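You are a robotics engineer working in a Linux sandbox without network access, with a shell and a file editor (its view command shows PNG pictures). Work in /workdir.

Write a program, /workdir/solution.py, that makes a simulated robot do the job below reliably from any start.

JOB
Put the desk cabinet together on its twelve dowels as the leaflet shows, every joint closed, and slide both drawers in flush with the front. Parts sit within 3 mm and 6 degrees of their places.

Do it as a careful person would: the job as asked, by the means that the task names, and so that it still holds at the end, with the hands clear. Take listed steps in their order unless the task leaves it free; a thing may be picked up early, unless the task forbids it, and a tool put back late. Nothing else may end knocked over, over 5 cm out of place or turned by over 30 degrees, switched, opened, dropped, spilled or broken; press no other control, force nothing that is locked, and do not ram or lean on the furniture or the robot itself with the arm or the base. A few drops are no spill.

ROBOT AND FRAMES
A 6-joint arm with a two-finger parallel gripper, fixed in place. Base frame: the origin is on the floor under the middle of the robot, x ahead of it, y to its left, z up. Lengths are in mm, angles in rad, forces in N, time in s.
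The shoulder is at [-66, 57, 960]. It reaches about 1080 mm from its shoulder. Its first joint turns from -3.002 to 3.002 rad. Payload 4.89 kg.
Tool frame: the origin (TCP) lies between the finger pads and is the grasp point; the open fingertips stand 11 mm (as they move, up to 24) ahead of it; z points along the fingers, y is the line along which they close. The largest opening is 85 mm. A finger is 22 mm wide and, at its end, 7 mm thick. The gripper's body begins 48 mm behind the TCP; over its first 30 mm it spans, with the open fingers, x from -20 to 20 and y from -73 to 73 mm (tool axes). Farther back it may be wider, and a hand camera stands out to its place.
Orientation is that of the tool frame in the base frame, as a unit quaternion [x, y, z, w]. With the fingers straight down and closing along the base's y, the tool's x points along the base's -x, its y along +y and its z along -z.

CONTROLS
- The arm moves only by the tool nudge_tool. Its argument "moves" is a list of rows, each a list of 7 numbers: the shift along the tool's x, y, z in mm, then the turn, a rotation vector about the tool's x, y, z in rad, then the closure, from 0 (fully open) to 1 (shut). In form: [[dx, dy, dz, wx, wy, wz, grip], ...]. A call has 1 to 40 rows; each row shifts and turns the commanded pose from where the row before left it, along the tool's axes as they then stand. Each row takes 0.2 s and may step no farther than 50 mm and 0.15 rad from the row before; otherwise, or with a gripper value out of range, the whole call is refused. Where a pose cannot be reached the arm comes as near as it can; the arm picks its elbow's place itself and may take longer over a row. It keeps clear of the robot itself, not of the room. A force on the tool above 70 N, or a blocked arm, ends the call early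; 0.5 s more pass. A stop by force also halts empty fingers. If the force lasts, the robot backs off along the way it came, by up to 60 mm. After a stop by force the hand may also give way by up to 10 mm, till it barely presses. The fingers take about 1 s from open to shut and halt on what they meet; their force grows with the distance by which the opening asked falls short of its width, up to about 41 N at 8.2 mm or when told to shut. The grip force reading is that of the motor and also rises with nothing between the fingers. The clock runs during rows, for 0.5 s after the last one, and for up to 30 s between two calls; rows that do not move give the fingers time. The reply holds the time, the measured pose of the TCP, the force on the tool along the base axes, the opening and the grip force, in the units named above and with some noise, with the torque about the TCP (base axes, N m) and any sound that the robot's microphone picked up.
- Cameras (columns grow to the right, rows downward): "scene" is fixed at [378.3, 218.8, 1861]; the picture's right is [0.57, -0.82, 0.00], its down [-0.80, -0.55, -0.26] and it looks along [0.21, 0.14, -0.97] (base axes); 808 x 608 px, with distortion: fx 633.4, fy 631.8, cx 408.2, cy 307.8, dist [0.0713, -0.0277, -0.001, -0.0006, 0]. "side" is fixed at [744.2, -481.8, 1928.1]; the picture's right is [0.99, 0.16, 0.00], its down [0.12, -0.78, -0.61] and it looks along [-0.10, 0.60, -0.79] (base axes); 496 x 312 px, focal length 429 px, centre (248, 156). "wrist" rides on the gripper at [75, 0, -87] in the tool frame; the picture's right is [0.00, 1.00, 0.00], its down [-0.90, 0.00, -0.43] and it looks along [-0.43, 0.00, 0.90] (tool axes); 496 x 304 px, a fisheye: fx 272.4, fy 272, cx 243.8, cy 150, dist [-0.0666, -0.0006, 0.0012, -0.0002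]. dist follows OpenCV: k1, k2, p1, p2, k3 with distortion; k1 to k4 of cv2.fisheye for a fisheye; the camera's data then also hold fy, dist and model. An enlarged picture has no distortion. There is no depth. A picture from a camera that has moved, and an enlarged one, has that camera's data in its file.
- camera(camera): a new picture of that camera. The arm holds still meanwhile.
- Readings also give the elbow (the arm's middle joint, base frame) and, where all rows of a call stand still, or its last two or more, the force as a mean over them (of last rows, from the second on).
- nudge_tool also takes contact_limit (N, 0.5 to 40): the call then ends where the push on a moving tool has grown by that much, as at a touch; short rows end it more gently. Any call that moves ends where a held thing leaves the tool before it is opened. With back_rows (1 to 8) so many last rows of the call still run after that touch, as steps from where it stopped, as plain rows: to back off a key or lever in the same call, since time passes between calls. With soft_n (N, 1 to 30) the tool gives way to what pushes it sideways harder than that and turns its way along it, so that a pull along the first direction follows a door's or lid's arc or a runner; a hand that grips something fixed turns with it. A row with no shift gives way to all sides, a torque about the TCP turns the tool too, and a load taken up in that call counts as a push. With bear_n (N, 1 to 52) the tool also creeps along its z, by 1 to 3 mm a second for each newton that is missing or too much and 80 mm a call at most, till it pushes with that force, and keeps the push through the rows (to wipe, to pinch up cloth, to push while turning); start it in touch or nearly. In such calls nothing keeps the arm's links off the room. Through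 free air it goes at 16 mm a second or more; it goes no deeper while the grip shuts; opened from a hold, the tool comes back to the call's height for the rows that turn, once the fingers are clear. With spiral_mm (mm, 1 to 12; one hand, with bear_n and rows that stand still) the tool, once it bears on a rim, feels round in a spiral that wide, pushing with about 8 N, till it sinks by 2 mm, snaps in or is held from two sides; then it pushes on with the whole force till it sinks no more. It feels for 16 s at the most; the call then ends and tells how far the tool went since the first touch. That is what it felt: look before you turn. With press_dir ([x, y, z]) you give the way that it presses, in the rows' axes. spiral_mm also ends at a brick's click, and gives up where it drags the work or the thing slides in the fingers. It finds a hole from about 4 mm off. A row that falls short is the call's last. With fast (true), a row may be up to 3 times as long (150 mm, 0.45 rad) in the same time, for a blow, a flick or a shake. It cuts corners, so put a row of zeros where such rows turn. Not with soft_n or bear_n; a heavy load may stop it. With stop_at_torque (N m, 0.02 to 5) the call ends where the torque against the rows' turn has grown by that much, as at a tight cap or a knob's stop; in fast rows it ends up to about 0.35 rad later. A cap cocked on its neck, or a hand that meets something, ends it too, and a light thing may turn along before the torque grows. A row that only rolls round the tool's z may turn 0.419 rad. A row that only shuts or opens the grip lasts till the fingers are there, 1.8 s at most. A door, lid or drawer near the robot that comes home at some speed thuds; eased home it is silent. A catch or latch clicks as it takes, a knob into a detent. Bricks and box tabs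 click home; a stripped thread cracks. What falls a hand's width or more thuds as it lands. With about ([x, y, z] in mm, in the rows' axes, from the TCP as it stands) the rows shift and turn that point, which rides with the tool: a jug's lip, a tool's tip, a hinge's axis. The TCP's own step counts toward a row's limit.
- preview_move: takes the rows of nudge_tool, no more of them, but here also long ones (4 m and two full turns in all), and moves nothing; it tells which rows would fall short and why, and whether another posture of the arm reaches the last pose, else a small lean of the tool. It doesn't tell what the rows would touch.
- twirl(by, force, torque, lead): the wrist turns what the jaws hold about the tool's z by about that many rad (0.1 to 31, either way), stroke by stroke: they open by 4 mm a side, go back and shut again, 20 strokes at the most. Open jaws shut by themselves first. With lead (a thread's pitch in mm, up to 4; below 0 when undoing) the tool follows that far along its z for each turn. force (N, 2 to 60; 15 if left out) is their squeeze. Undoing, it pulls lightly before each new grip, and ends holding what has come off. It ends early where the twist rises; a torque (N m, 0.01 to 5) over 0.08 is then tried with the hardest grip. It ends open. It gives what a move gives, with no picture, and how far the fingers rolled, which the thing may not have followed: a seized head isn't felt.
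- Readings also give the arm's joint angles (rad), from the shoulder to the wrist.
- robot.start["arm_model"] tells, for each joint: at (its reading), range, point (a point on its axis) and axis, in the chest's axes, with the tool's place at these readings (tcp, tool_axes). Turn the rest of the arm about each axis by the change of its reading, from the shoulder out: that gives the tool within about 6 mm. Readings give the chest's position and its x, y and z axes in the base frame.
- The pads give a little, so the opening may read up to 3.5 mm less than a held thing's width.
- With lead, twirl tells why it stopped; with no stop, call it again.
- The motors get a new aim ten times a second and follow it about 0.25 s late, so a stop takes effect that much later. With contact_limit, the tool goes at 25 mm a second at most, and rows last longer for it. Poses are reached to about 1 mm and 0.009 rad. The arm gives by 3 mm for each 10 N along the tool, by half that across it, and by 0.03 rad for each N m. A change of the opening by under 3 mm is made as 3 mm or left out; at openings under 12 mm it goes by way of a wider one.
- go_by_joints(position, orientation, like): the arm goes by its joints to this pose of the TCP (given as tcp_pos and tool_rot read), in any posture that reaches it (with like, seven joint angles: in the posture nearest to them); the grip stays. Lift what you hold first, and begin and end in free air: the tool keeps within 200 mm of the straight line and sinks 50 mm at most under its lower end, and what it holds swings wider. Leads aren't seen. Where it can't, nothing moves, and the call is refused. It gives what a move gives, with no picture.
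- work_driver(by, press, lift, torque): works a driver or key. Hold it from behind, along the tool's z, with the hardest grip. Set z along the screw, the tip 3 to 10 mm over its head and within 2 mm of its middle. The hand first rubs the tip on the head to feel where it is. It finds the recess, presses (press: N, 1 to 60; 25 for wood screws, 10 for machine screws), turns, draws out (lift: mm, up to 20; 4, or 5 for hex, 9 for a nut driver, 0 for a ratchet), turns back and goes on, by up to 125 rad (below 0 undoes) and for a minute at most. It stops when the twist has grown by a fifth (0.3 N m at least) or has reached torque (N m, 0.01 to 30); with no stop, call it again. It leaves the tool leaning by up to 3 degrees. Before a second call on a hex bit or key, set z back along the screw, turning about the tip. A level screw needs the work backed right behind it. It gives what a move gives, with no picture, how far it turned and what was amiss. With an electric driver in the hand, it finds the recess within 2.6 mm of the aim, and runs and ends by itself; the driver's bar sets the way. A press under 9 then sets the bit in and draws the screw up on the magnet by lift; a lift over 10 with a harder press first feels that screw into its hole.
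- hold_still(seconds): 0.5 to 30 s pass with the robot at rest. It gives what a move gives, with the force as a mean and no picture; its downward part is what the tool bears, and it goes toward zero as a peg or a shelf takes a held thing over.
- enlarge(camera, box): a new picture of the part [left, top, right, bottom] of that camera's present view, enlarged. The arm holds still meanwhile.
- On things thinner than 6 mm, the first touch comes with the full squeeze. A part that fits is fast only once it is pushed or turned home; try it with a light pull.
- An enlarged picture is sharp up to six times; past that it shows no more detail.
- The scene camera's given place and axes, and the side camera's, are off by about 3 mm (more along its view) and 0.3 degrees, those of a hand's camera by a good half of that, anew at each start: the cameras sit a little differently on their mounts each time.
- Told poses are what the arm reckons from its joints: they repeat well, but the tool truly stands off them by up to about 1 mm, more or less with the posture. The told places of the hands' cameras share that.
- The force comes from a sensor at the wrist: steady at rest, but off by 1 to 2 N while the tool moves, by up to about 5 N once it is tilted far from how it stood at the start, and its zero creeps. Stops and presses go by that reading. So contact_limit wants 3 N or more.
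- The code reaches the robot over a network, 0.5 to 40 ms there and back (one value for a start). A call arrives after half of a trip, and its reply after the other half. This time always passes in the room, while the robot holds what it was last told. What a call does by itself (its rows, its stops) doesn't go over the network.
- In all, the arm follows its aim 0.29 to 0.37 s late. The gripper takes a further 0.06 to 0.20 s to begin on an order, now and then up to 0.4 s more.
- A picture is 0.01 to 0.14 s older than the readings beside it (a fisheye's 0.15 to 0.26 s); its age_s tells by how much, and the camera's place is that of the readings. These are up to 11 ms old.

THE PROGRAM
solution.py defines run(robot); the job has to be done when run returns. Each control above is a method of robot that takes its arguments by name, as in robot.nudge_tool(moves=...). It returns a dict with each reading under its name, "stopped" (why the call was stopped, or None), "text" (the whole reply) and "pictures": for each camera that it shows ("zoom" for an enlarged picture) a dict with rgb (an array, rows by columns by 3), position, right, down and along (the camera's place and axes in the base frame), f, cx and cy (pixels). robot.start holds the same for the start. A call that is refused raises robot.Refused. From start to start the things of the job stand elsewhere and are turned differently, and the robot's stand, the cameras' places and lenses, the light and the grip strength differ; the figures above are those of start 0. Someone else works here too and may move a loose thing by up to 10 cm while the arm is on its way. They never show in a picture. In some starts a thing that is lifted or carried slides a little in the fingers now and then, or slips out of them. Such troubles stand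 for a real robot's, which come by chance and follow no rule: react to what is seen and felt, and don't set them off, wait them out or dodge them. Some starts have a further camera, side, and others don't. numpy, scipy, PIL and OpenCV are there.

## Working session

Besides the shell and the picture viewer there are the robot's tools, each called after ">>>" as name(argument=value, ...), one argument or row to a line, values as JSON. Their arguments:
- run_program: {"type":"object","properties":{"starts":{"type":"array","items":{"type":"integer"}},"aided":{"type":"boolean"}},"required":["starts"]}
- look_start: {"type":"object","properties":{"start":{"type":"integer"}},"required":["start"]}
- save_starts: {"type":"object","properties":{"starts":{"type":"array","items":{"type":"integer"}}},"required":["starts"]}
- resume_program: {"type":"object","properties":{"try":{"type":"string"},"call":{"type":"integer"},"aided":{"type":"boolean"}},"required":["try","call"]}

Start 0 reads:
time_s: 0.0
tcp_pos: [117.4, 448.3, 983.9]
tool_rot: [0.0, 1.0, 0.001, 0.0]
contact_force: [0.0, 0.0, 0.0]
moment: [0.0, 0.0, 0.0]
gripper_width: 85.3
grasp_force: 0.0
joint angles: [1.143, -0.065, 0.0, 2.051, 1.988, 1.571, 1.143]
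elbow: [42.0, -22.0, 1384.0]
chest position: [0.1, 0.1, 960.0]
chest axes: [[1.0, 0.0, 0.0], [0.0, 1.0, 0.0], [0.0, 0.0, 1.0]]
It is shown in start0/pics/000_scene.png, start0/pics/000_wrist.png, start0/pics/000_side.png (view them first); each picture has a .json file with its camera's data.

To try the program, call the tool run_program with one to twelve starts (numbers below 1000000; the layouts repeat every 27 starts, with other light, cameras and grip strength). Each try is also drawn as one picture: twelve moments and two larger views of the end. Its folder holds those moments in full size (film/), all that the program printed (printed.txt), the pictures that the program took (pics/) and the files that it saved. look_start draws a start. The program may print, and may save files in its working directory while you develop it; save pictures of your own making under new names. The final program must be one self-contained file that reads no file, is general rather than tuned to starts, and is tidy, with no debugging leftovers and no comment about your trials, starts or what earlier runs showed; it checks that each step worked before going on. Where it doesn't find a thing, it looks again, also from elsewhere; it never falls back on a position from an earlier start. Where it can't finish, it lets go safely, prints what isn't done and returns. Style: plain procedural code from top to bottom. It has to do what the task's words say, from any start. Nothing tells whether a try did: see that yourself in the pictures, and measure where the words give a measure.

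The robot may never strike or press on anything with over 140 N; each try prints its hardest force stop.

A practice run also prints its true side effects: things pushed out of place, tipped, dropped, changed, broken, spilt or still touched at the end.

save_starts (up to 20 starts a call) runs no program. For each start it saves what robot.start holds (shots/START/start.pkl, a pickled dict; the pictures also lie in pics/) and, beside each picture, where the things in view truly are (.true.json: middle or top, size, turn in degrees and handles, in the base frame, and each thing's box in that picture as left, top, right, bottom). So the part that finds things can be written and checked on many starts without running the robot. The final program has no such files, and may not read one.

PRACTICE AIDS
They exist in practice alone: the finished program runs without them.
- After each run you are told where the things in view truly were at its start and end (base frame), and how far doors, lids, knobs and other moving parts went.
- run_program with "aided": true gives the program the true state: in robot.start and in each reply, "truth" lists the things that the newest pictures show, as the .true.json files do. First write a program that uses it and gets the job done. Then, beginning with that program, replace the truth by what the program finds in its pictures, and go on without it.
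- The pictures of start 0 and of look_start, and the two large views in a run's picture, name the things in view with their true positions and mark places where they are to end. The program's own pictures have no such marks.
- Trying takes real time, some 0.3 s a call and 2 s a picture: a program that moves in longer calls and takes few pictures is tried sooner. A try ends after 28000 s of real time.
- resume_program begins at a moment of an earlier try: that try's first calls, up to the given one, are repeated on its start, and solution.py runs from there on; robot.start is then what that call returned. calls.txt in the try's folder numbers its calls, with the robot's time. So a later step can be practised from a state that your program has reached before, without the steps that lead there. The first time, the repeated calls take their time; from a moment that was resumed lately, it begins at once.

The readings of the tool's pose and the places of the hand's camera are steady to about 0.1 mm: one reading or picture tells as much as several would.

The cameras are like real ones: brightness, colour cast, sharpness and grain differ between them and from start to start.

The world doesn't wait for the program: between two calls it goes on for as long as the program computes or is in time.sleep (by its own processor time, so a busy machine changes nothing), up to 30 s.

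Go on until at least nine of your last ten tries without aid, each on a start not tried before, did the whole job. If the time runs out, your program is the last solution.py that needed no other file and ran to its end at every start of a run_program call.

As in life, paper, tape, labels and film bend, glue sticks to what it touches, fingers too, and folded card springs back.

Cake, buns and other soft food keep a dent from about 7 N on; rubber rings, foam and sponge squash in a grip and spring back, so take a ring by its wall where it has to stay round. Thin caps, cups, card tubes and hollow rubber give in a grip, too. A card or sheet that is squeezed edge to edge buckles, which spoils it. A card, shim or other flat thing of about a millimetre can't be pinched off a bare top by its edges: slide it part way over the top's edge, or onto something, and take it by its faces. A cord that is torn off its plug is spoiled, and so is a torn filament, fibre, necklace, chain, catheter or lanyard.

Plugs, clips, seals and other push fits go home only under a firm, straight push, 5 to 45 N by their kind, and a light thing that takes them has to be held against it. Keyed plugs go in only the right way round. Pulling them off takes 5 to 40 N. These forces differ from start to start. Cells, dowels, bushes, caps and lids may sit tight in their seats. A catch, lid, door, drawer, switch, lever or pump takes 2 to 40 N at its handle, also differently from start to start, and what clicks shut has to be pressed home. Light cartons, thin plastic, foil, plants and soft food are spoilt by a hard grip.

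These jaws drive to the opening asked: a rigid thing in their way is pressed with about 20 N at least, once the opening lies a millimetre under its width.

```bash
cd /workdir; ls -laR . | head -50; cat start0/pics/*.json; nproc; free -g; python3 -V
```

```text
.:
total 16
drwxr-xr-x  4 agent agent 4096 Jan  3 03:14 .
drwxr-xr-x 22 root  root  4096 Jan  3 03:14 ..
drwxr-xr-x  2 agent agent 4096 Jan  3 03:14 pics
drwxr-xr-x  3 agent agent 4096 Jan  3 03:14 start0

./pics:
total 8
drwxr-xr-x 2 agent agent 4096 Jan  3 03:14 .
drwxr-xr-x 4 agent agent 4096 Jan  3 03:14 ..

./start0:
total 12
drwxr-xr-x 3 agent agent 4096 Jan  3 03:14 .
drwxr-xr-x 4 agent agent 4096 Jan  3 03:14 ..
drwxr-xr-x 2 agent agent 4096 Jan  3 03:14 pics

./start0/pics:
total 980
drwxr-xr-x 2 agent agent   4096 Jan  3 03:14 .
drwxr-xr-x 3 agent agent   4096 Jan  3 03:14 ..
-rw-r--r-- 1 agent agent    273 Jan  1  1970 000_scene.json
-rw-r--r-- 1 agent agent 577019 Jan  1  1970 000_scene.png
-rw-r--r-- 1 agent agent    195 Jan  1  1970 000_side.json
-rw-r--r-- 1 agent agent 218707 Jan  1  1970 000_side.png
-rw-r--r-- 1 agent agent    270 Jan  1  1970 000_wrist.json
-rw-r--r-- 1 agent agent 181114 Jan  1  1970 000_wrist.png
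{"position": [378.3, 218.8, 1861.0], "right": [0.5678, -0.8231, 0.0], "down": [-0.7959, -0.549, -0.2553], "along": [0.2102, 0.145, -0.9668], "f": 633.4, "cx": 408.2, "cy": 307.8, "fy": 631.8, "dist": [0.0713, -0.0277, -0.001, -0.0006, 0], "model": "radial", "age_s": 0.108}{"position": [744.2, -481.8, 1928.1], "right": [0.9875, 0.1573, 0.0], "down": [0.1248, -0.7831, -0.6092], "along": [-0.0959, 0.6016, -0.793], "f": 428.6, "cx": 248.0, "cy": 156.0, "age_s": 0.106}{"position": [41.4, 446.8, 1073.0], "right": [0.0011, 1.0, 0.0032], "down": [0.9016, -0.0024, 0.4325], "along": [0.4325, 0.0024, -0.9016], "f": 272.4, "cx": 243.8, "cy": 150.0, "fy": 272.0, "dist": [-0.0666, -0.0006, 0.0012, -0.0002], "model": "fisheye", "age_s": 0.203}2
               total        used        free      shared  buff/cache   available
Mem:               3           0           3           0           0           3
Swap:              0           0           0
Python 3.13.15
```

View /workdir/start0/pics/000_scene.png

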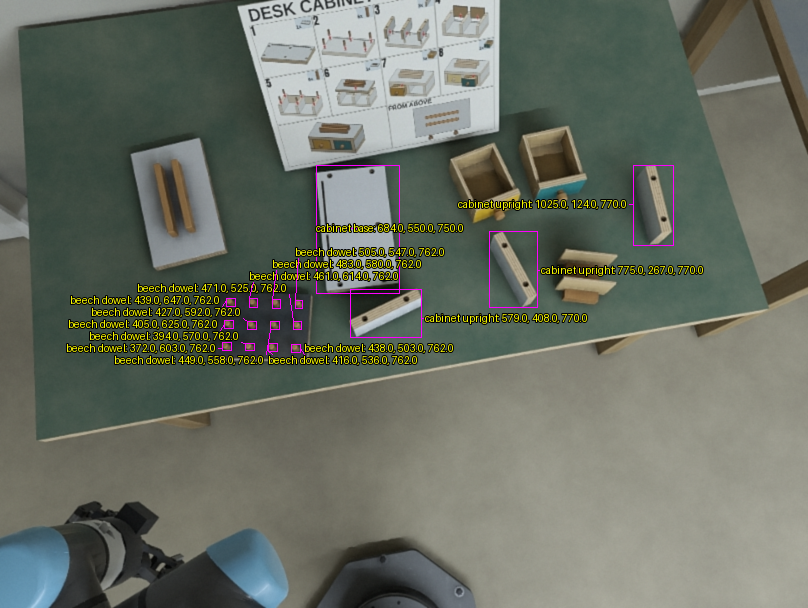

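View /workdir/start0/pics/000_wrist.png

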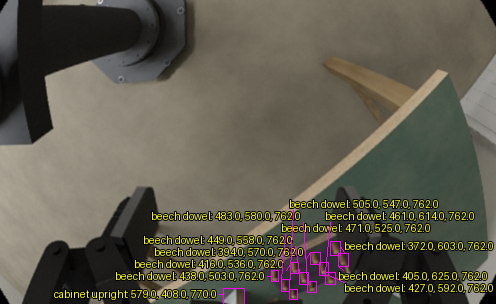

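View /workdir/start0/pics/000_side.png

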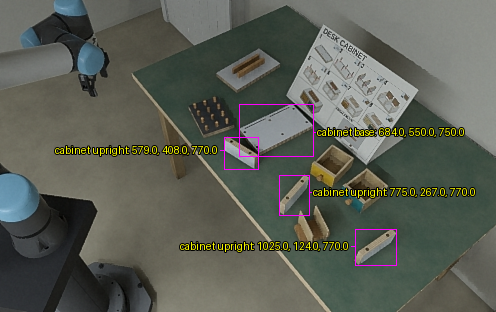

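>>> save_starts(
  starts=[0,1,2,3,4,5,6,7,8,9,10,11,12,13],
)

```text
shots/0: start.pkl, pics/000_scene.true.json, pics/000_wrist.true.json, pics/000_side.true.json
shots/1: start.pkl, pics/000_scene.true.json, pics/000_wrist.true.json, pics/000_side.true.json
shots/2: start.pkl, pics/000_scene.true.json, pics/000_wrist.true.json, pics/000_side.true.json
shots/3: start.pkl, pics/000_scene.true.json, pics/000_wrist.true.json, pics/000_side.true.json
shots/4: start.pkl, pics/000_scene.true.json, pics/000_wrist.true.json, pics/000_side.true.json
shots/5: start.pkl, pics/000_scene.true.json, pics/000_wrist.true.json, pics/000_side.true.json
shots/6: start.pkl, pics/000_scene.true.json, pics/000_wrist.true.json, pics/000_side.true.json
shots/7: start.pkl, pics/000_scene.true.json, pics/000_wrist.true.json, pics/000_side.true.json
shots/8: start.pkl, pics/000_scene.true.json, pics/000_wrist.true.json, pics/000_side.true.json
shots/9: start.pkl, pics/000_scene.true.json, pics/000_wrist.true.json, pics/000_side.true.json
shots/10: start.pkl, pics/000_scene.true.json, pics/000_wrist.true.json, pics/000_side.true.json
shots/11: start.pkl, pics/000_scene.true.json, pics/000_wrist.true.json, pics/000_side.true.json
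shots/12: start.pkl, pics/000_scene.true.json, pics/000_wrist.true.json, pics/000_side.true.json
shots/13: start.pkl, pics/000_scene.true.json, pics/000_wrist.true.json, pics/000_side.true.json
```

```bash
cd /workdir; ls -R shots | head -40; cat shots/0/pics/*scene*.true.json
```

```text
shots:
0
1
10
11
12
13
2
3
4
5
6
7
8
9

shots/0:
pics
start.pkl

shots/0/pics:
000_scene.json
000_scene.png
000_scene.true.json
000_side.json
000_side.png
000_side.true.json
000_wrist.json
000_wrist.png
000_wrist.true.json

shots/1:
pics
start.pkl

shots/1/pics:
000_scene.json
000_scene.png
000_scene.true.json
000_side.json
{"time_s": 0.0, "things": [{"name": "cabinet base", "centre": [684.0, 550.0, 750.0], "size": [234.0, 130.0, 21.0], "yaw": 41.0, "tilt": 0, "foot_top_z": [740.0, 761.0], "box": [316, 165, 399, 293]}, {"name": "beech dowel", "centre": [372.0, 603.0, 762.0], "size": [10.0, 10.0, 32.0], "yaw": -57.0, "tilt": 0, "foot_top_z": [746.0, 778.0], "box": [222, 342, 231, 350]}, {"name": "beech dowel", "centre": [394.0, 570.0, 762.0], "size": [10.0, 10.0, 32.0], "yaw": -57.0, "tilt": 0, "foot_top_z": [746.0, 778.0], "box": [245, 343, 254, 350]}, {"name": "beech dowel", "centre": [416.0, 536.0, 762.0], "size": [10.0, 10.0, 32.0], "yaw": -57.0, "tilt": 0, "foot_top_z": [746.0, 778.0], "box": [268, 343, 277, 351]}, {"name": "beech dowel", "centre": [438.0, 503.0, 762.0], "size": [10.0, 10.0, 32.0], "yaw": -57.0, "tilt": 0, "foot_top_z": [746.0, 778.0], "box": [291, 344, 300, 352]}, {"name": "beech dowel", "centre": [405.0, 625.0, 762.0], "size": [10.0, 10.0, 32.0], "yaw": -57.0, "tilt": 0, "foot_top_z": [746.0, 778.0], "box": [224, 320, 233, 328]}, {"name": "beech dowel", "centre": [427.0, 592.0, 762.0], "size": [10.0, 10.0, 32.0], "yaw": -57.0, "tilt": 0, "foot_top_z": [746.0, 778.0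], "box": [247, 321, 256, 329]}, {"name": "beech dowel", "centre": [449.0, 558.0, 762.0], "size": [10.0, 10.0, 32.0], "yaw": -57.0, "tilt": 0, "foot_top_z": [746.0, 778.0], "box": [270, 321, 279, 329]}, {"name": "beech dowel", "centre": [471.0, 525.0, 762.0], "size": [10.0, 10.0, 32.0], "yaw": -57.0, "tilt": 0, "foot_top_z": [746.0, 778.0], "box": [293, 321, 301, 329]}, {"name": "beech dowel", "centre": [439.0, 647.0, 762.0], "size": [10.0, 10.0, 32.0], "yaw": -57.0, "tilt": 0, "foot_top_z": [746.0, 778.0], "box": [226, 298, 235, 306]}, {"name": "beech dowel", "centre": [461.0, 614.0, 762.0], "size": [10.0, 10.0, 32.0], "yaw": -57.0, "tilt": 0, "foot_top_z": [746.0, 778.0], "box": [249, 298, 257, 307]}, {"name": "beech dowel", "centre": [483.0, 580.0, 762.0], "size": [10.0, 10.0, 32.0], "yaw": -57.0, "tilt": 0, "foot_top_z": [746.0, 778.0], "box": [272, 299, 280, 308]}, {"name": "beech dowel", "centre": [505.0, 547.0, 762.0], "size": [10.0, 10.0, 32.0], "yaw": -57.0, "tilt": 0, "foot_top_z": [746.0, 778.0], "box": [295, 300, 302, 308]}, {"name": "cabinet upright", "centre": [775.0, 267.0, 770.0], "size": [18.0, 130.0, 60.0], "yaw": -30.0, "tilt": 0, "foot_top_z": [740.0, 800.0], "box": [489, 231, 537, 307]}, {"name": "cabinet upright", "centre": [579.0, 408.0, 770.0], "size": [18.0, 130.0, 60.0], "yaw": 61.0, "tilt": 0, "foot_top_z": [740.0, 800.0], "box": [350, 289, 421, 337]}, {"name": "cabinet upright", "centre": [1025.0, 124.0, 770.0], "size": [18.0, 130.0, 60.0], "yaw": 132.0, "tilt": 0, "foot_top_z": [740.0, 800.0], "box": [633, 165, 673, 245]}]}
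```

```bash
cd /workdir; python3 -c "
import pickle,json
import numpy as np
s=pickle.load(open('shots/0/start.pkl','rb'))
for k,v in s.items():
    if k=='pictures':
        for c,p in v.items(): print(c,{a:(b if a!='rgb' else b.shape) for a,b in p.items()})
    else: print(k,v)
for i in range(14):
    s=pickle.load(open(f'shots/{i}/start.pkl','rb'))
    print(i,s['tcp_pos'],s['tool_rot'],s.get('chest_position'),list(s['pictures']),s['pictures']['scene']['position'],s['pictures']['scene']['rgb'].shape,s['pictures']['scene']['f'])
    t=json.load(open(f'shots/{i}/pics/000_scene.true.json'))
    for x in t['things']:
        if 'dowel' not in x['name']: print('   ',x['name'],x['centre'],x['size'],x['yaw'])
    d=[x for x in t['things'] if 'dowel' in x['name']]
    print('    dowels',len(d),np.mean([x['centre'] for x in d],0),d[0]['size'],d[0]['yaw'])
"
python3 -c "
from PIL import Image
ims=[Image.open(f'/workdir/shots/{i}/pics/000_scene.png') for i in range(14)]
for k in range(0,14,4):
    W=Image.new('RGB',(1616,1216))
    for j,im in enumerate(ims[k:k+4]): W.paste(im,((j%2)*808,(j//2)*608))
    W.save(f'/workdir/pics/m{k}.png')
"
```

```text
stopped None
text time_s: 0.0
tcp_pos: [117.4, 448.3, 983.9]
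tool_rot: [0.0, 1.0, 0.001, 0.0]
contact_force: [0.0, 0.0, 0.0]
moment: [0.0, 0.0, 0.0]
gripper_width: 85.3
grasp_force: 0.0
joint angles: [1.143, -0.065, 0.0, 2.051, 1.988, 1.571, 1.143]
elbow: [42.0, -22.0, 1384.0]
chest position: [0.1, 0.1, 960.0]
chest axes: [[1.0, 0.0, 0.0], [0.0, 1.0, 0.0], [0.0, 0.0, 1.0]]
time_s 0.0
tcp_pos [117.4, 448.3, 983.9]
tool_rot [0.0, 1.0, 0.001, 0.0]
contact_force [0.0, 0.0, 0.0]
moment [0.0, 0.0, 0.0]
gripper_width 85.3
grasp_force 0.0
joint angles [1.143, -0.065, 0.0, 2.051, 1.988, 1.571, 1.143]
elbow [42.0, -22.0, 1384.0]
chest position [0.1, 0.1, 960.0]
chest axes [[1.0, 0.0, 0.0], [0.0, 1.0, 0.0], [0.0, 0.0, 1.0]]
scene {'position': array([ 378.3,  218.8, 1861. ]), 'right': array([ 0.5678, -0.8231,  0.    ]), 'down': array([-0.7959, -0.549 , -0.2553]), 'along': array([ 0.2102,  0.145 , -0.9668]), 'f': 633.4, 'cx': 408.2, 'cy': 307.8, 'fy': 631.8, 'dist': array([ 0.0713, -0.0277, -0.001 , -0.0006,  0.    ]), 'model': 'radial', 'age_s': 0.108, 'rgb': (608, 808, 3)}
wrist {'position': array([  41.4,  446.8, 1073. ]), 'right': array([0.0011, 1.    , 0.0032]), 'down': array([ 0.9016, -0.0024,  0.4325]), 'along': array([ 0.4325,  0.0024, -0.9016]), 'f': 272.4, 'cx': 243.8, 'cy': 150.0, 'fy': 272.0, 'dist': array([-0.0666, -0.0006,  0.0012, -0.0002]), 'model': 'fisheye', 'age_s': 0.203, 'rgb': (304, 496, 3)}
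side {'position': array([ 744.2, -481.8, 1928.1]), 'right': array([0.9875, 0.1573, 0.    ]), 'down': array([ 0.1248, -0.7831, -0.6092]), 'along': array([-0.0959,  0.6016, -0.793 ]), 'f': 428.6, 'cx': 248.0, 'cy': 156.0, 'age_s': 0.106, 'rgb': (312, 496, 3)}
arm_model {'at': [1.14249, -0.0644, 0.0, 2.05094, 1.98828, 1.57097, 1.14319], 'range': [[-2.96706, 2.96706], [-1.65806, 1.95477], [0.0, 0.0], [0.03491, 2.86234], [-1.15192, 4.76475], [-2.96706, 2.96706], [-3.05433, 3.05433]], 'point': [[60.0, 0.0, 0.0], [-65.5, 57.3, 0.0], [-65.5, 57.3, 0.0], [42.3, -22.0, 424.1], [191.2, 304.2, 265.8], [75.7, 357.0, 265.8], [117.3, 448.1, 166.0]], 'axis': [[0.0, 0.0, 1.0], [-0.9097, 0.4154, 0.0], [0.0, 0.0, 0.0], [-0.9097, 0.4154, 0.0], [0.9097, -0.4154, 0.0], [-0.4154, -0.9097, -0.0016], [0.0008, 0.0014, -1.0]], 'slides': [False, False, False, False, False, False, False], 'tcp': [117.4, 448.3, 23.9], 'tool_axes': [[-1.0, 0.0007, -0.0008], [0.0007, 1.0, 0.0014], [0.0008, 0.0014, -1.0]]}
0 [117.4, 448.3, 983.9] [0.0, 1.0, 0.001, 0.0] None ['scene', 'wrist', 'side'] [ 378.3  218.8 1861. ] (608, 808, 3) 633.4
    cabinet base [684.0, 550.0, 750.0] [234.0, 130.0, 21.0] 41.0
    cabinet upright [775.0, 267.0, 770.0] [18.0, 130.0, 60.0] -30.0
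    cabinet upright [579.0, 408.0, 770.0] [18.0, 130.0, 60.0] 61.0
    cabinet upright [1025.0, 124.0, 770.0] [18.0, 130.0, 60.0] 132.0
    dowels 12 [438.33333333 575.         762.        ] [10.0, 10.0, 32.0] -57.0
1 [550.8, 232.2, 1040.4] [0.0, 1.0, 0.0, 0.0] None ['scene', 'wrist', 'side'] [ 746.7    7.3 1878.4] (608, 808, 3) 535.0
    cabinet base [730.0, 465.0, 750.0] [234.0, 130.0, 21.0] -43.0
    cabinet upright [686.0, 213.0, 770.0] [18.0, 130.0, 60.0] -149.0
    cabinet upright [820.0, 155.0, 770.0] [18.0, 130.0, 60.0] -51.0
    cabinet upright [706.0, 303.0, 770.0] [18.0, 130.0, 60.0] -138.0
    dowels 12 [459.75 525.25 762.  ] [10.0, 10.0, 32.0] -46.0
2 [598.4, 15.0, 1022.3] [-0.001, 1.0, 0.0, 0.0] None ['scene', 'wrist', 'side'] [ 578.2   82.4 1914.6] (608, 808, 3) 632.7
    cabinet base [704.0, 285.0, 750.0] [234.0, 130.0, 21.0] 23.0
    cabinet upright [756.0, 110.0, 770.0] [18.0, 130.0, 60.0] 160.0
    cabinet upright [851.0, 30.0, 770.0] [18.0, 130.0, 60.0] 154.0
    cabinet upright [1077.0, -98.0, 770.0] [18.0, 130.0, 60.0] -45.0
    dowels 12 [511.66666667 387.33333333 762.        ] [10.0, 10.0, 32.0] -50.0
3 [367.1, 431.8, 1088.6] [0.0, 1.0, 0.0, 0.0] None ['scene', 'wrist', 'side'] [ 657.1  150.5 1897.7] (608, 808, 3) 527.3
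    cabinet base [690.0, 381.0, 750.0] [234.0, 130.0, 21.0] 36.0
    cabinet upright [805.0, 263.0, 770.0] [18.0, 130.0, 60.0] -54.0
    cabinet upright [847.0, 166.0, 770.0] [18.0, 130.0, 60.0] -63.0
    cabinet upright [870.0, 26.0, 770.0] [18.0, 130.0, 60.0] -122.0
    dowels 12 [439.75 544.   762.  ] [10.0, 10.0, 32.0] -24.0
4 [390.9, 238.7, 1090.9] [0.0, 1.0, 0.001, 0.0] None ['scene', 'wrist', 'side'] [ 221.   216.6 2165.5] (608, 808, 3) 758.7
    cabinet base [688.0, 461.0, 750.0] [234.0, 130.0, 21.0] -63.0
    cabinet upright [700.0, 112.0, 770.0] [18.0, 130.0, 60.0] 65.0
    cabinet upright [992.0, 178.0, 770.0] [18.0, 130.0, 60.0] -133.0
    cabinet upright [670.0, 279.0, 770.0] [18.0, 130.0, 60.0] 54.0
    dowels 12 [346.41666667 562.58333333 762.        ] [10.0, 10.0, 32.0] -53.0
5 [524.2, 198.8, 1034.0] [0.0, 1.0, 0.0, 0.0] None ['scene', 'wrist', 'side'] [ 600.4  207.6 1883.4] (608, 808, 3) 667.0
    cabinet base [744.0, 427.0, 750.0] [234.0, 130.0, 21.0] 135.0
    cabinet upright [931.0, -66.0, 770.0] [18.0, 130.0, 60.0] -126.0
    cabinet upright [834.0, 236.0, 770.0] [18.0, 130.0, 60.0] 126.0
    cabinet upright [831.0, 132.0, 770.0] [18.0, 130.0, 60.0] -40.0
    dowels 12 [483.08333333 507.41666667 762.        ] [10.0, 10.0, 32.0] -47.0
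6 [398.1, 269.4, 1030.4] [-0.001, 1.0, 0.0, -0.001] None ['scene', 'wrist', 'side'] [ 589.4  187.4 1889.4] (608, 808, 3) 617.5
    cabinet base [758.0, 506.0, 750.0] [234.0, 130.0, 21.0] 130.0
    cabinet upright [685.0, 351.0, 770.0] [18.0, 130.0, 60.0] -124.0
    cabinet upright [677.0, 234.0, 770.0] [18.0, 130.0, 60.0] 27.0
    cabinet upright [819.0, 219.0, 770.0] [18.0, 130.0, 60.0] -162.0
    dowels 12 [524.83333333 453.16666667 762.        ] [10.0, 10.0, 32.0] -35.0
7 [152.0, 489.0, 988.0] [0.0, 1.0, 0.0, 0.0] None ['scene', 'wrist', 'side'] [ 238.1  137.7 2228.6] (608, 808, 3) 806.0
    cabinet base [783.0, 402.0, 750.0] [234.0, 130.0, 21.0] -33.0
    cabinet upright [603.0, 366.0, 770.0] [18.0, 130.0, 60.0] 10.0
    cabinet upright [972.0, -79.0, 770.0] [18.0, 130.0, 60.0] 51.0
    cabinet upright [814.0, 146.0, 770.0] [18.0, 130.0, 60.0] -83.0
    dowels 12 [516.75       509.83333333 762.        ] [10.0, 10.0, 32.0] -41.0
8 [607.8, 42.4, 1003.2] [-0.001, 1.0, 0.0, 0.0] None ['scene', 'wrist', 'side'] [ 597.6   -1.9 1844.7] (608, 808, 3) 544.9
    cabinet base [627.0, 264.0, 750.0] [234.0, 130.0, 21.0] 38.0
    cabinet upright [809.0, 362.0, 770.0] [18.0, 130.0, 60.0] 21.0
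    cabinet upright [747.0, 141.0, 770.0] [18.0, 130.0, 60.0] 48.0
    cabinet upright [921.0, 101.0, 770.0] [18.0, 130.0, 60.0] -42.0
    dowels 12 [413.66666667 433.5        762.        ] [10.0, 10.0, 32.0] -69.0
9 [506.1, -41.7, 1020.8] [-0.001, 1.0, 0.0, 0.0] None ['scene', 'wrist', 'side'] [ 613.5  -97.5 2196.2] (608, 808, 3) 720.0
    cabinet base [648.0, 381.0, 750.0] [234.0, 130.0, 21.0] 107.0
    cabinet upright [753.0, 247.0, 770.0] [18.0, 130.0, 60.0] -52.0
    cabinet upright [769.0, 195.0, 770.0] [18.0, 130.0, 60.0] -48.0
    cabinet upright [903.0, 456.0, 770.0] [18.0, 130.0, 60.0] 101.0
    dowels 12 [511.5 615.5 762. ] [10.0, 10.0, 32.0] -39.0
10 [577.8, 163.9, 997.3] [0.0, 1.0, 0.0, 0.0] None ['scene', 'wrist', 'side'] [ 587.2  206.9 1879.7] (608, 808, 3) 537.5
    cabinet base [664.0, 486.0, 750.0] [234.0, 130.0, 21.0] 156.0
    cabinet upright [854.0, -10.0, 770.0] [18.0, 130.0, 60.0] 44.0
    cabinet upright [756.0, 121.0, 770.0] [18.0, 130.0, 60.0] -15.0
    cabinet upright [523.0, 356.0, 770.0] [18.0, 130.0, 60.0] -114.0
    dowels 12 [379.33333333 556.66666667 762.        ] [10.0, 10.0, 32.0] -42.0
11 [509.5, -80.0, 1043.1] [-0.001, 1.0, 0.0, 0.0] None ['scene', 'wrist', 'side'] [ 418.2  183.7 1826.9] (608, 808, 3) 577.0
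    cabinet base [641.0, 354.0, 750.0] [234.0, 130.0, 21.0] 64.0
    cabinet upright [704.0, 146.0, 770.0] [18.0, 130.0, 60.0] 3.0
    cabinet upright [761.0, 51.0, 770.0] [18.0, 130.0, 60.0] -45.0
    cabinet upright [837.0, -81.0, 770.0] [18.0, 130.0, 60.0] 74.0
    dowels 12 [387.91666667 458.33333333 762.        ] [10.0, 10.0, 32.0] -31.0
12 [281.4, 374.8, 1045.0] [-0.001, 1.0, 0.0, 0.0] None ['scene', 'wrist', 'side'] [ 491.5   99.9 1858.7] (608, 808, 3) 621.9
    cabinet base [746.0, 231.0, 750.0] [234.0, 130.0, 21.0] 55.0
    cabinet upright [795.0, 65.0, 770.0] [18.0, 130.0, 60.0] -8.0
    cabinet upright [859.0, -3.0, 770.0] [18.0, 130.0, 60.0] -41.0
    cabinet upright [903.0, -56.0, 770.0] [18.0, 130.0, 60.0] -26.0
    dowels 12 [516.08333333 376.66666667 762.        ] [10.0, 10.0, 32.0] -44.0
13 [544.9, 217.0, 1034.2] [0.0, 1.0, 0.0, 0.0] None ['scene', 'wrist', 'side'] [ 821.2  225.6 2217.4] (608, 808, 3) 806.0
    cabinet base [783.0, 275.0, 750.0] [234.0, 130.0, 21.0] -49.0
    cabinet upright [683.0, 137.0, 770.0] [18.0, 130.0, 60.0] -112.0
    cabinet upright [773.0, 60.0, 770.0] [18.0, 130.0, 60.0] -46.0
    cabinet upright [949.0, -23.0, 770.0] [18.0, 130.0, 60.0] -60.0
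    dowels 12 [508.5        339.58333333 762.        ] [10.0, 10.0, 32.0] -38.0
```

View /workdir/pics/m0.png

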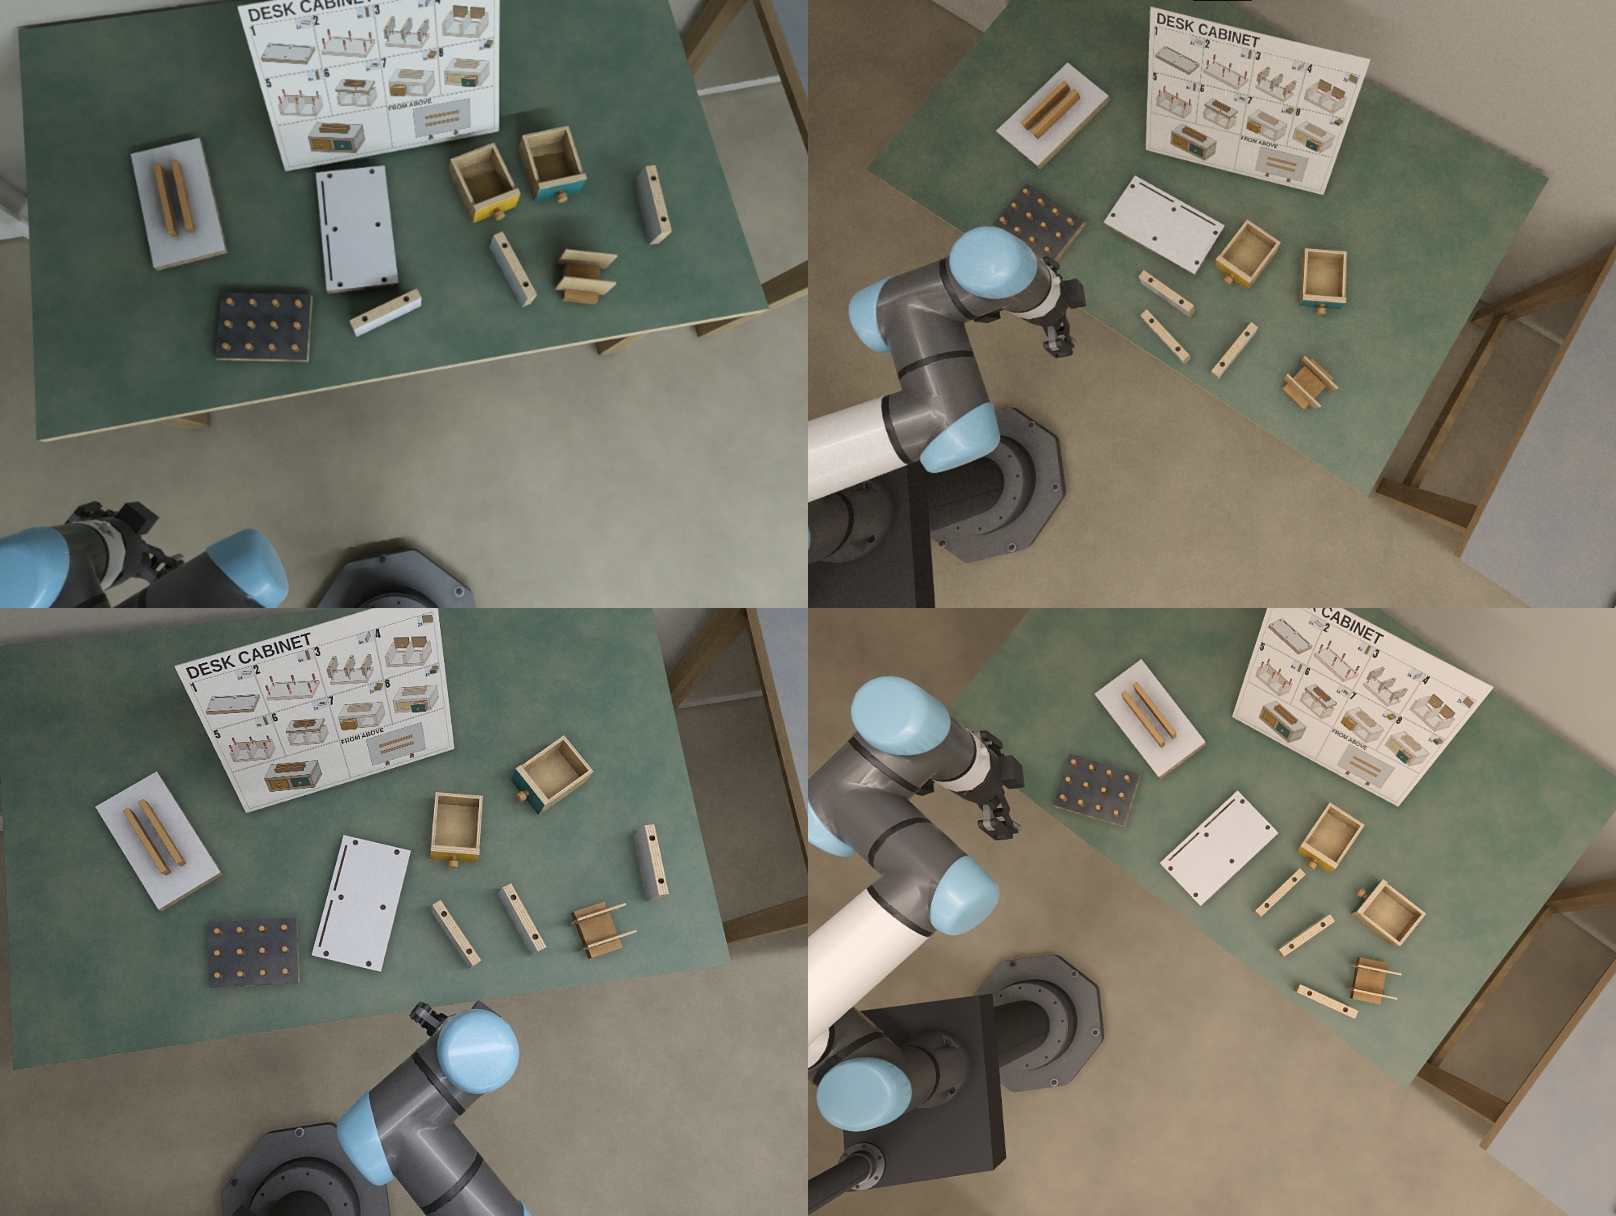

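View /workdir/pics/m4.png

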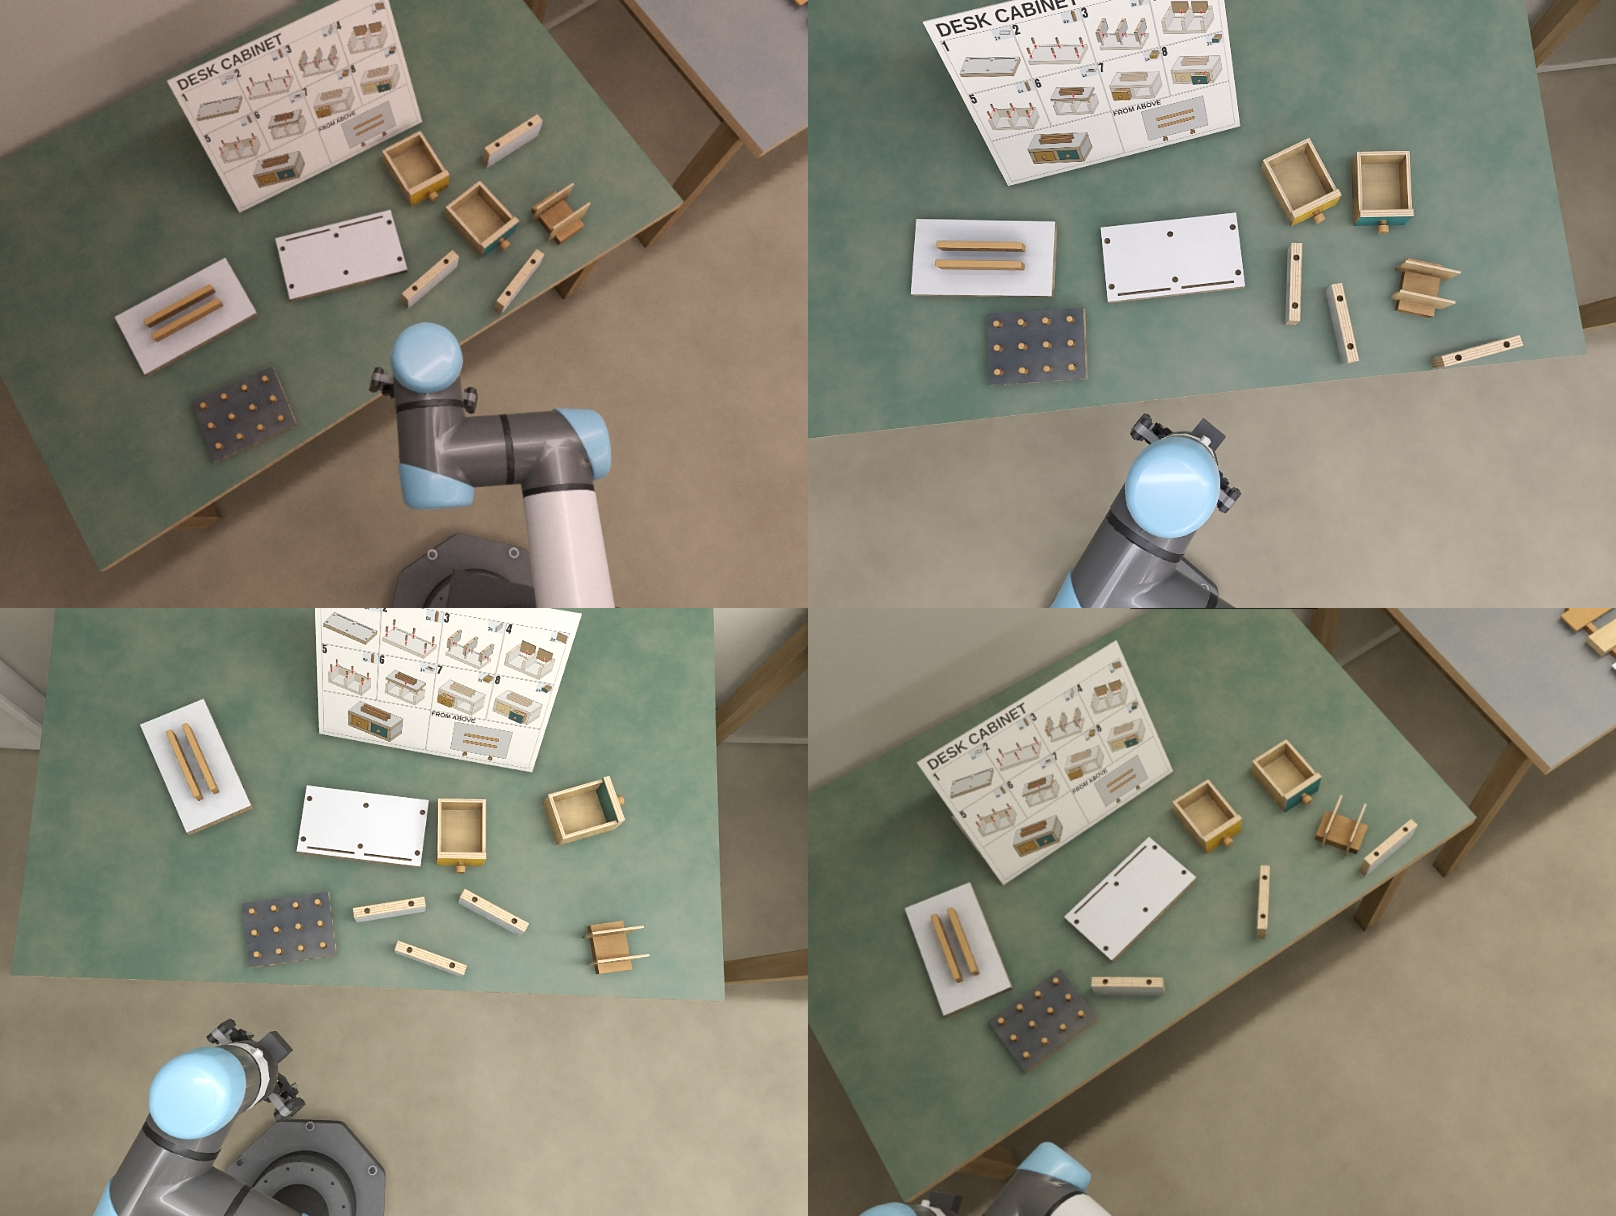

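View /workdir/pics/m8.png

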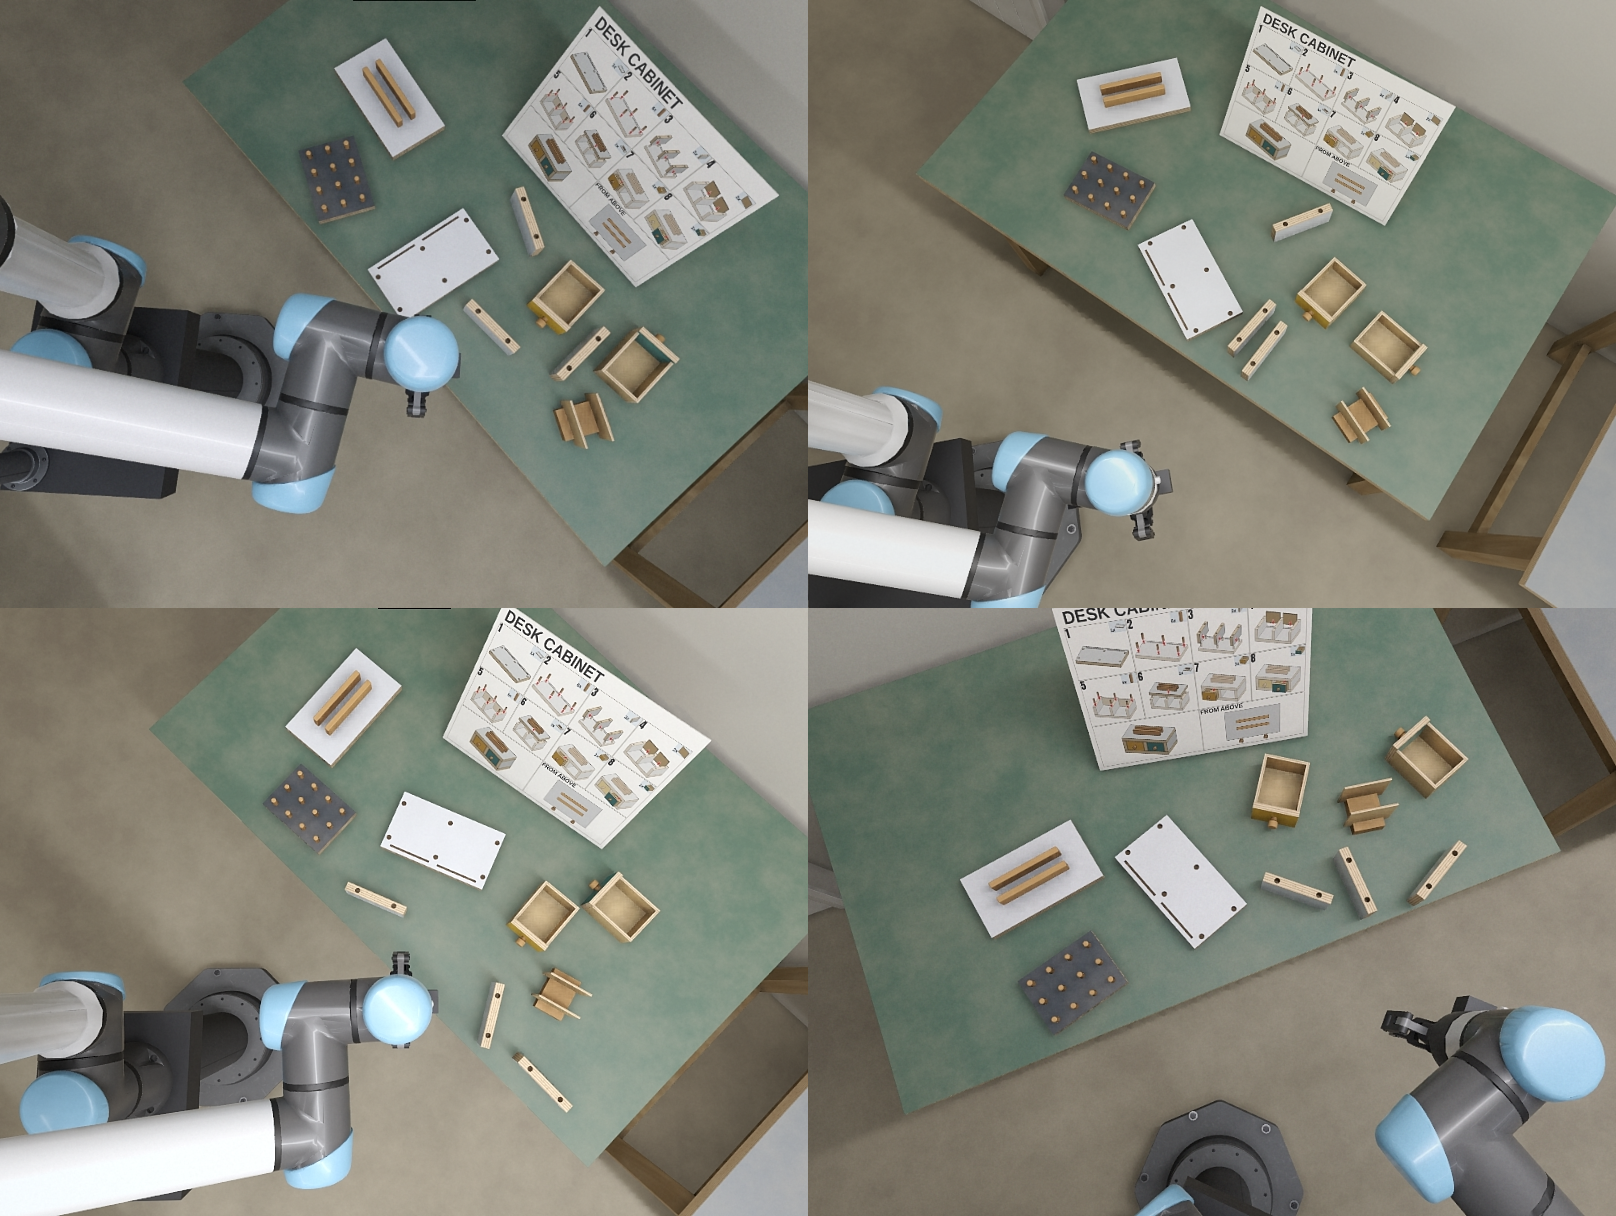

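```bash
cd /workdir; cat > solution.py <<'E'
import pickle, numpy as np
from PIL import Image
def run(robot):
    print(robot.start.get('truth'))
    boxes={'leaf':[170,0,470,225],'leafA':[180,20,340,140],'leafB':[300,0,460,120],'leafC':[200,100,360,220],'leafD':[320,70,480,190],
    'top':[70,160,260,305],'base':[280,220,480,370],'rack':[540,270,675,372],'dr':[420,120,620,270],'dow':[185,295,320,397],'up':[420,270,555,372]}
    for k,b in boxes.items():
        r=robot.enlarge(camera='scene',box=b)
        p=r['pictures']['zoom']
        print(k,r['text'],{a:(v if a!='rgb' else v.shape) for a,v in p.items()})
        Image.fromarray(p['rgb']).save('z_'+k+'.png')
E
```

```text
(no output)
```

>>> run_program(
  starts=[2],
  aided=true,
)

```text
start 2: the program ran to its end; ended at 3 s after 11 calls; force stops 0; side effects: none; picture: runs/002_start2/film.png
truly, at the start (base frame, mm): cabinet base middle [704.0, 285.0, 750.0], turned 23.0 degrees; beech dowel middle [442.0, 408.0, 762.0], turned -50.0 degrees; beech dowel middle [468.0, 377.0, 762.0], turned -50.0 degrees; beech dowel middle [494.0, 346.0, 762.0], turned -50.0 degrees; beech dowel middle [520.0, 316.0, 762.0], turned -50.0 degrees; beech dowel middle [473.0, 433.0, 762.0], turned -50.0 degrees; beech dowel middle [499.0, 403.0, 762.0], turned -50.0 degrees; beech dowel middle [525.0, 372.0, 762.0], turned -50.0 degrees; beech dowel middle [550.0, 341.0, 762.0], turned -50.0 degrees; beech dowel middle [504.0, 459.0, 762.0], turned -50.0 degrees; beech dowel middle [529.0, 428.0, 762.0], turned -50.0 degrees; beech dowel middle [555.0, 398.0, 762.0], turned -50.0 degrees; beech dowel middle [581.0, 367.0, 762.0], turned -50.0 degrees; cabinet upright middle [756.0, 110.0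, 770.0], turned 160.0 degrees; cabinet upright middle [851.0, 30.0, 770.0], turned 154.0 degrees; cabinet upright middle [1077.0, -98.0, 770.0], turned -45.0 degrees
truly, at the end (base frame, mm): cabinet base middle [704.0, 285.0, 750.0], turned 23.0 degrees; beech dowel middle [442.0, 408.0, 762.0], turned -50.0 degrees; beech dowel middle [468.0, 377.0, 762.0], turned -50.0 degrees; beech dowel middle [494.0, 346.0, 762.0], turned -50.0 degrees; beech dowel middle [520.0, 316.0, 762.0], turned -50.0 degrees; beech dowel middle [473.0, 433.0, 762.0], turned -50.0 degrees; beech dowel middle [499.0, 403.0, 762.0], turned -50.0 degrees; beech dowel middle [525.0, 372.0, 762.0], turned -50.0 degrees; beech dowel middle [550.0, 341.0, 762.0], turned -50.0 degrees; beech dowel middle [504.0, 459.0, 762.0], turned -50.0 degrees; beech dowel middle [529.0, 428.0, 762.0], turned -50.0 degrees; beech dowel middle [555.0, 398.0, 762.0], turned -50.0 degrees; beech dowel middle [581.0, 367.0, 762.0], turned -50.0 degrees; cabinet upright middle [756.0, 110.0, 770.0], turned 160.0 degrees; cabinet upright middle [851.0, 30.0, 770.0], turned 154.0 degrees; cabinet upright middle [1077.0, -98.0, 770.0], turned -45.0 degrees
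'age_s': 0.125, 'rgb': (609, 808, 3)}
leafC 5.10 times; it has an f, cx and cy of its own {'position': array([ 578.2,   82.4, 1914.6]), 'right': array([ 0.5972, -0.8021,  0.    ]), 'down': array([-0.7907, -0.5888, -0.1677]), 'along': array([ 0.1345,  0.1002, -0.9858]), 'f': 3226.1, 'cx': 1051.4, 'cy': 1052.9, 'age_s': 0.135, 'rgb': (609, 808, 3)}
leafD 5.07 times; it has an f, cx and cy of its own {'position': array([ 578.2,   82.4, 1914.6]), 'right': array([ 0.5972, -0.8021,  0.    ]), 'down': array([-0.7907, -0.5888, -0.1677]), 'along': array([ 0.1345,  0.1002, -0.9858]), 'f': 3208.2, 'cx': 445.2, 'cy': 1200.6, 'age_s': 0.12, 'rgb': (609, 808, 3)}
top 4.22 times; it has an f, cx and cy of its own {'position': array([ 578.2,   82.4, 1914.6]), 'right': array([ 0.5972, -0.8021,  0.    ]), 'down': array([-0.7907, -0.5888, -0.1677]), 'along': array([ 0.1345,  0.1002, -0.9858]), 'f': 2670.4, 'cx': 1414.8, 'cy': 619.9, 'age_s': 0.14, 'rgb': (609, 808, 3)}
base 4.05 times; it has an f, cx and cy of its own {'position': array([ 578.2,   82.4, 1914.6]), 'right': array([ 0.5972, -0.8021,  0.    ]), 'down': array([-0.7907, -0.5888, -0.1677]), 'along': array([ 0.1345,  0.1002, -0.9858]), 'f': 2561.6, 'cx': 517.3, 'cy': 356.2, 'age_s': 0.112, 'rgb': (609, 808, 3)}
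rack 5.98 times; it has an f, cx and cy of its own {'position': array([ 578.2,   82.4, 1914.6]), 'right': array([ 0.5972, -0.8021,  0.    ]), 'down': array([-0.7907, -0.5888, -0.1677]), 'along': array([ 0.1345,  0.1002, -0.9858]), 'f': 3780.7, 'cx': -777.3, 'cy': 225.4, 'age_s': 0.128, 'rgb': (609, 808, 3)}
dr 4.07 times; it has an f, cx and cy of its own {'position': array([ 578.2,   82.4, 1914.6]), 'right': array([ 0.5972, -0.8021,  0.    ]), 'down': array([-0.7907, -0.5888, -0.1677]), 'along': array([ 0.1345,  0.1002, -0.9858]), 'f': 2575.1, 'cx': -47.8, 'cy': 761.4, 'age_s': 0.12, 'rgb': (609, 808, 3)}
dow 5.98 times; it has an f, cx and cy of its own {'position': array([ 578.2,   82.4, 1914.6]), 'right': array([ 0.5972, -0.8021,  0.    ]), 'down': array([-0.7907, -0.5888, -0.1677]), 'along': array([ 0.1345,  0.1002, -0.9858]), 'f': 3780.7, 'cx': 1327.6, 'cy': 76.1, 'age_s': 0.126, 'rgb': (609, 808, 3)}
up 5.96 times; it has an f, cx and cy of its own {'position': array([ 578.2,   82.4, 1914.6]), 'right': array([ 0.5972, -0.8021,  0.    ]), 'down': array([-0.7907, -0.5888, -0.1677]), 'along': array([ 0.1345,  0.1002, -0.9858]), 'f': 3771.8, 'cx': -67.5, 'cy': 225.8, 'age_s': 0.119, 'rgb': (609, 808, 3)}
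```

```bash
cd /workdir; ls runs/002_start2 runs/002_start2/*/; head -c 600 runs/002_start2/printed.txt; cat runs/002_start2/calls.txt
```

```text
runs/002_start2:
calls.txt
film
film.png
pics
printed.txt
solution.py
z_base.png
z_dow.png
z_dr.png
z_leaf.png
z_leafA.png
z_leafB.png
z_leafC.png
z_leafD.png
z_rack.png
z_top.png
z_up.png

runs/002_start2/film/:
00_0s.png
01_0s.png
02_0s.png
03_0s.png
04_0s.png
05_0s.png
06_3s.png
07_3s.png
08_3s.png
09_3s.png
10_3s.png
11_3s.png

runs/002_start2/pics/:
000_scene.json
000_scene.png
000_side.json
000_side.png
000_wrist.json
000_wrist.png
001_zoom.json
001_zoom.png
002_zoom.json
002_zoom.png
003_zoom.json
003_zoom.png
004_zoom.json
004_zoom.png
005_zoom.json
005_zoom.png
006_zoom.json
006_zoom.png
007_zoom.json
007_zoom.png
008_zoom.json
008_zoom.png
009_zoom.json
009_zoom.png
010_zoom.json
010_zoom.png
011_zoom.json
011_zoom.png
[{'name': 'cabinet base', 'centre': [704.0, 285.0, 750.0], 'size': [234.0, 130.0, 21.0], 'yaw': 23.0, 'tilt': 0, 'foot_top_z': [740.0, 761.0]}, {'name': 'beech dowel', 'centre': [442.0, 408.0, 762.0], 'size': [10.0, 10.0, 32.0], 'yaw': -50.0, 'tilt': 0, 'foot_top_z': [746.0, 778.0]}, {'name': 'beech dowel', 'centre': [468.0, 377.0, 762.0], 'size': [10.0, 10.0, 32.0], 'yaw': -50.0, 'tilt': 0, 'foot_top_z': [746.0, 778.0]}, {'name': 'beech dowel', 'centre': [494.0, 346.0, 762.0], 'size': [10.0, 10.0, 32.0], 'yaw': -50.0, 'tilt': 0, 'foot_top_z': [746.0, 778.0]}, {'name': 'beech dowel', 'centre':1 0.0 s enlarge
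2 0.3 s enlarge
3 0.7 s enlarge
4 1.0 s enlarge
5 1.3 s enlarge
6 1.6 s enlarge
7 1.9 s enlarge
8 2.3 s enlarge
9 2.7 s enlarge
10 3.0 s enlarge
11 3.4 s enlarge
```

View /workdir/runs/002_start2/z_leaf.png

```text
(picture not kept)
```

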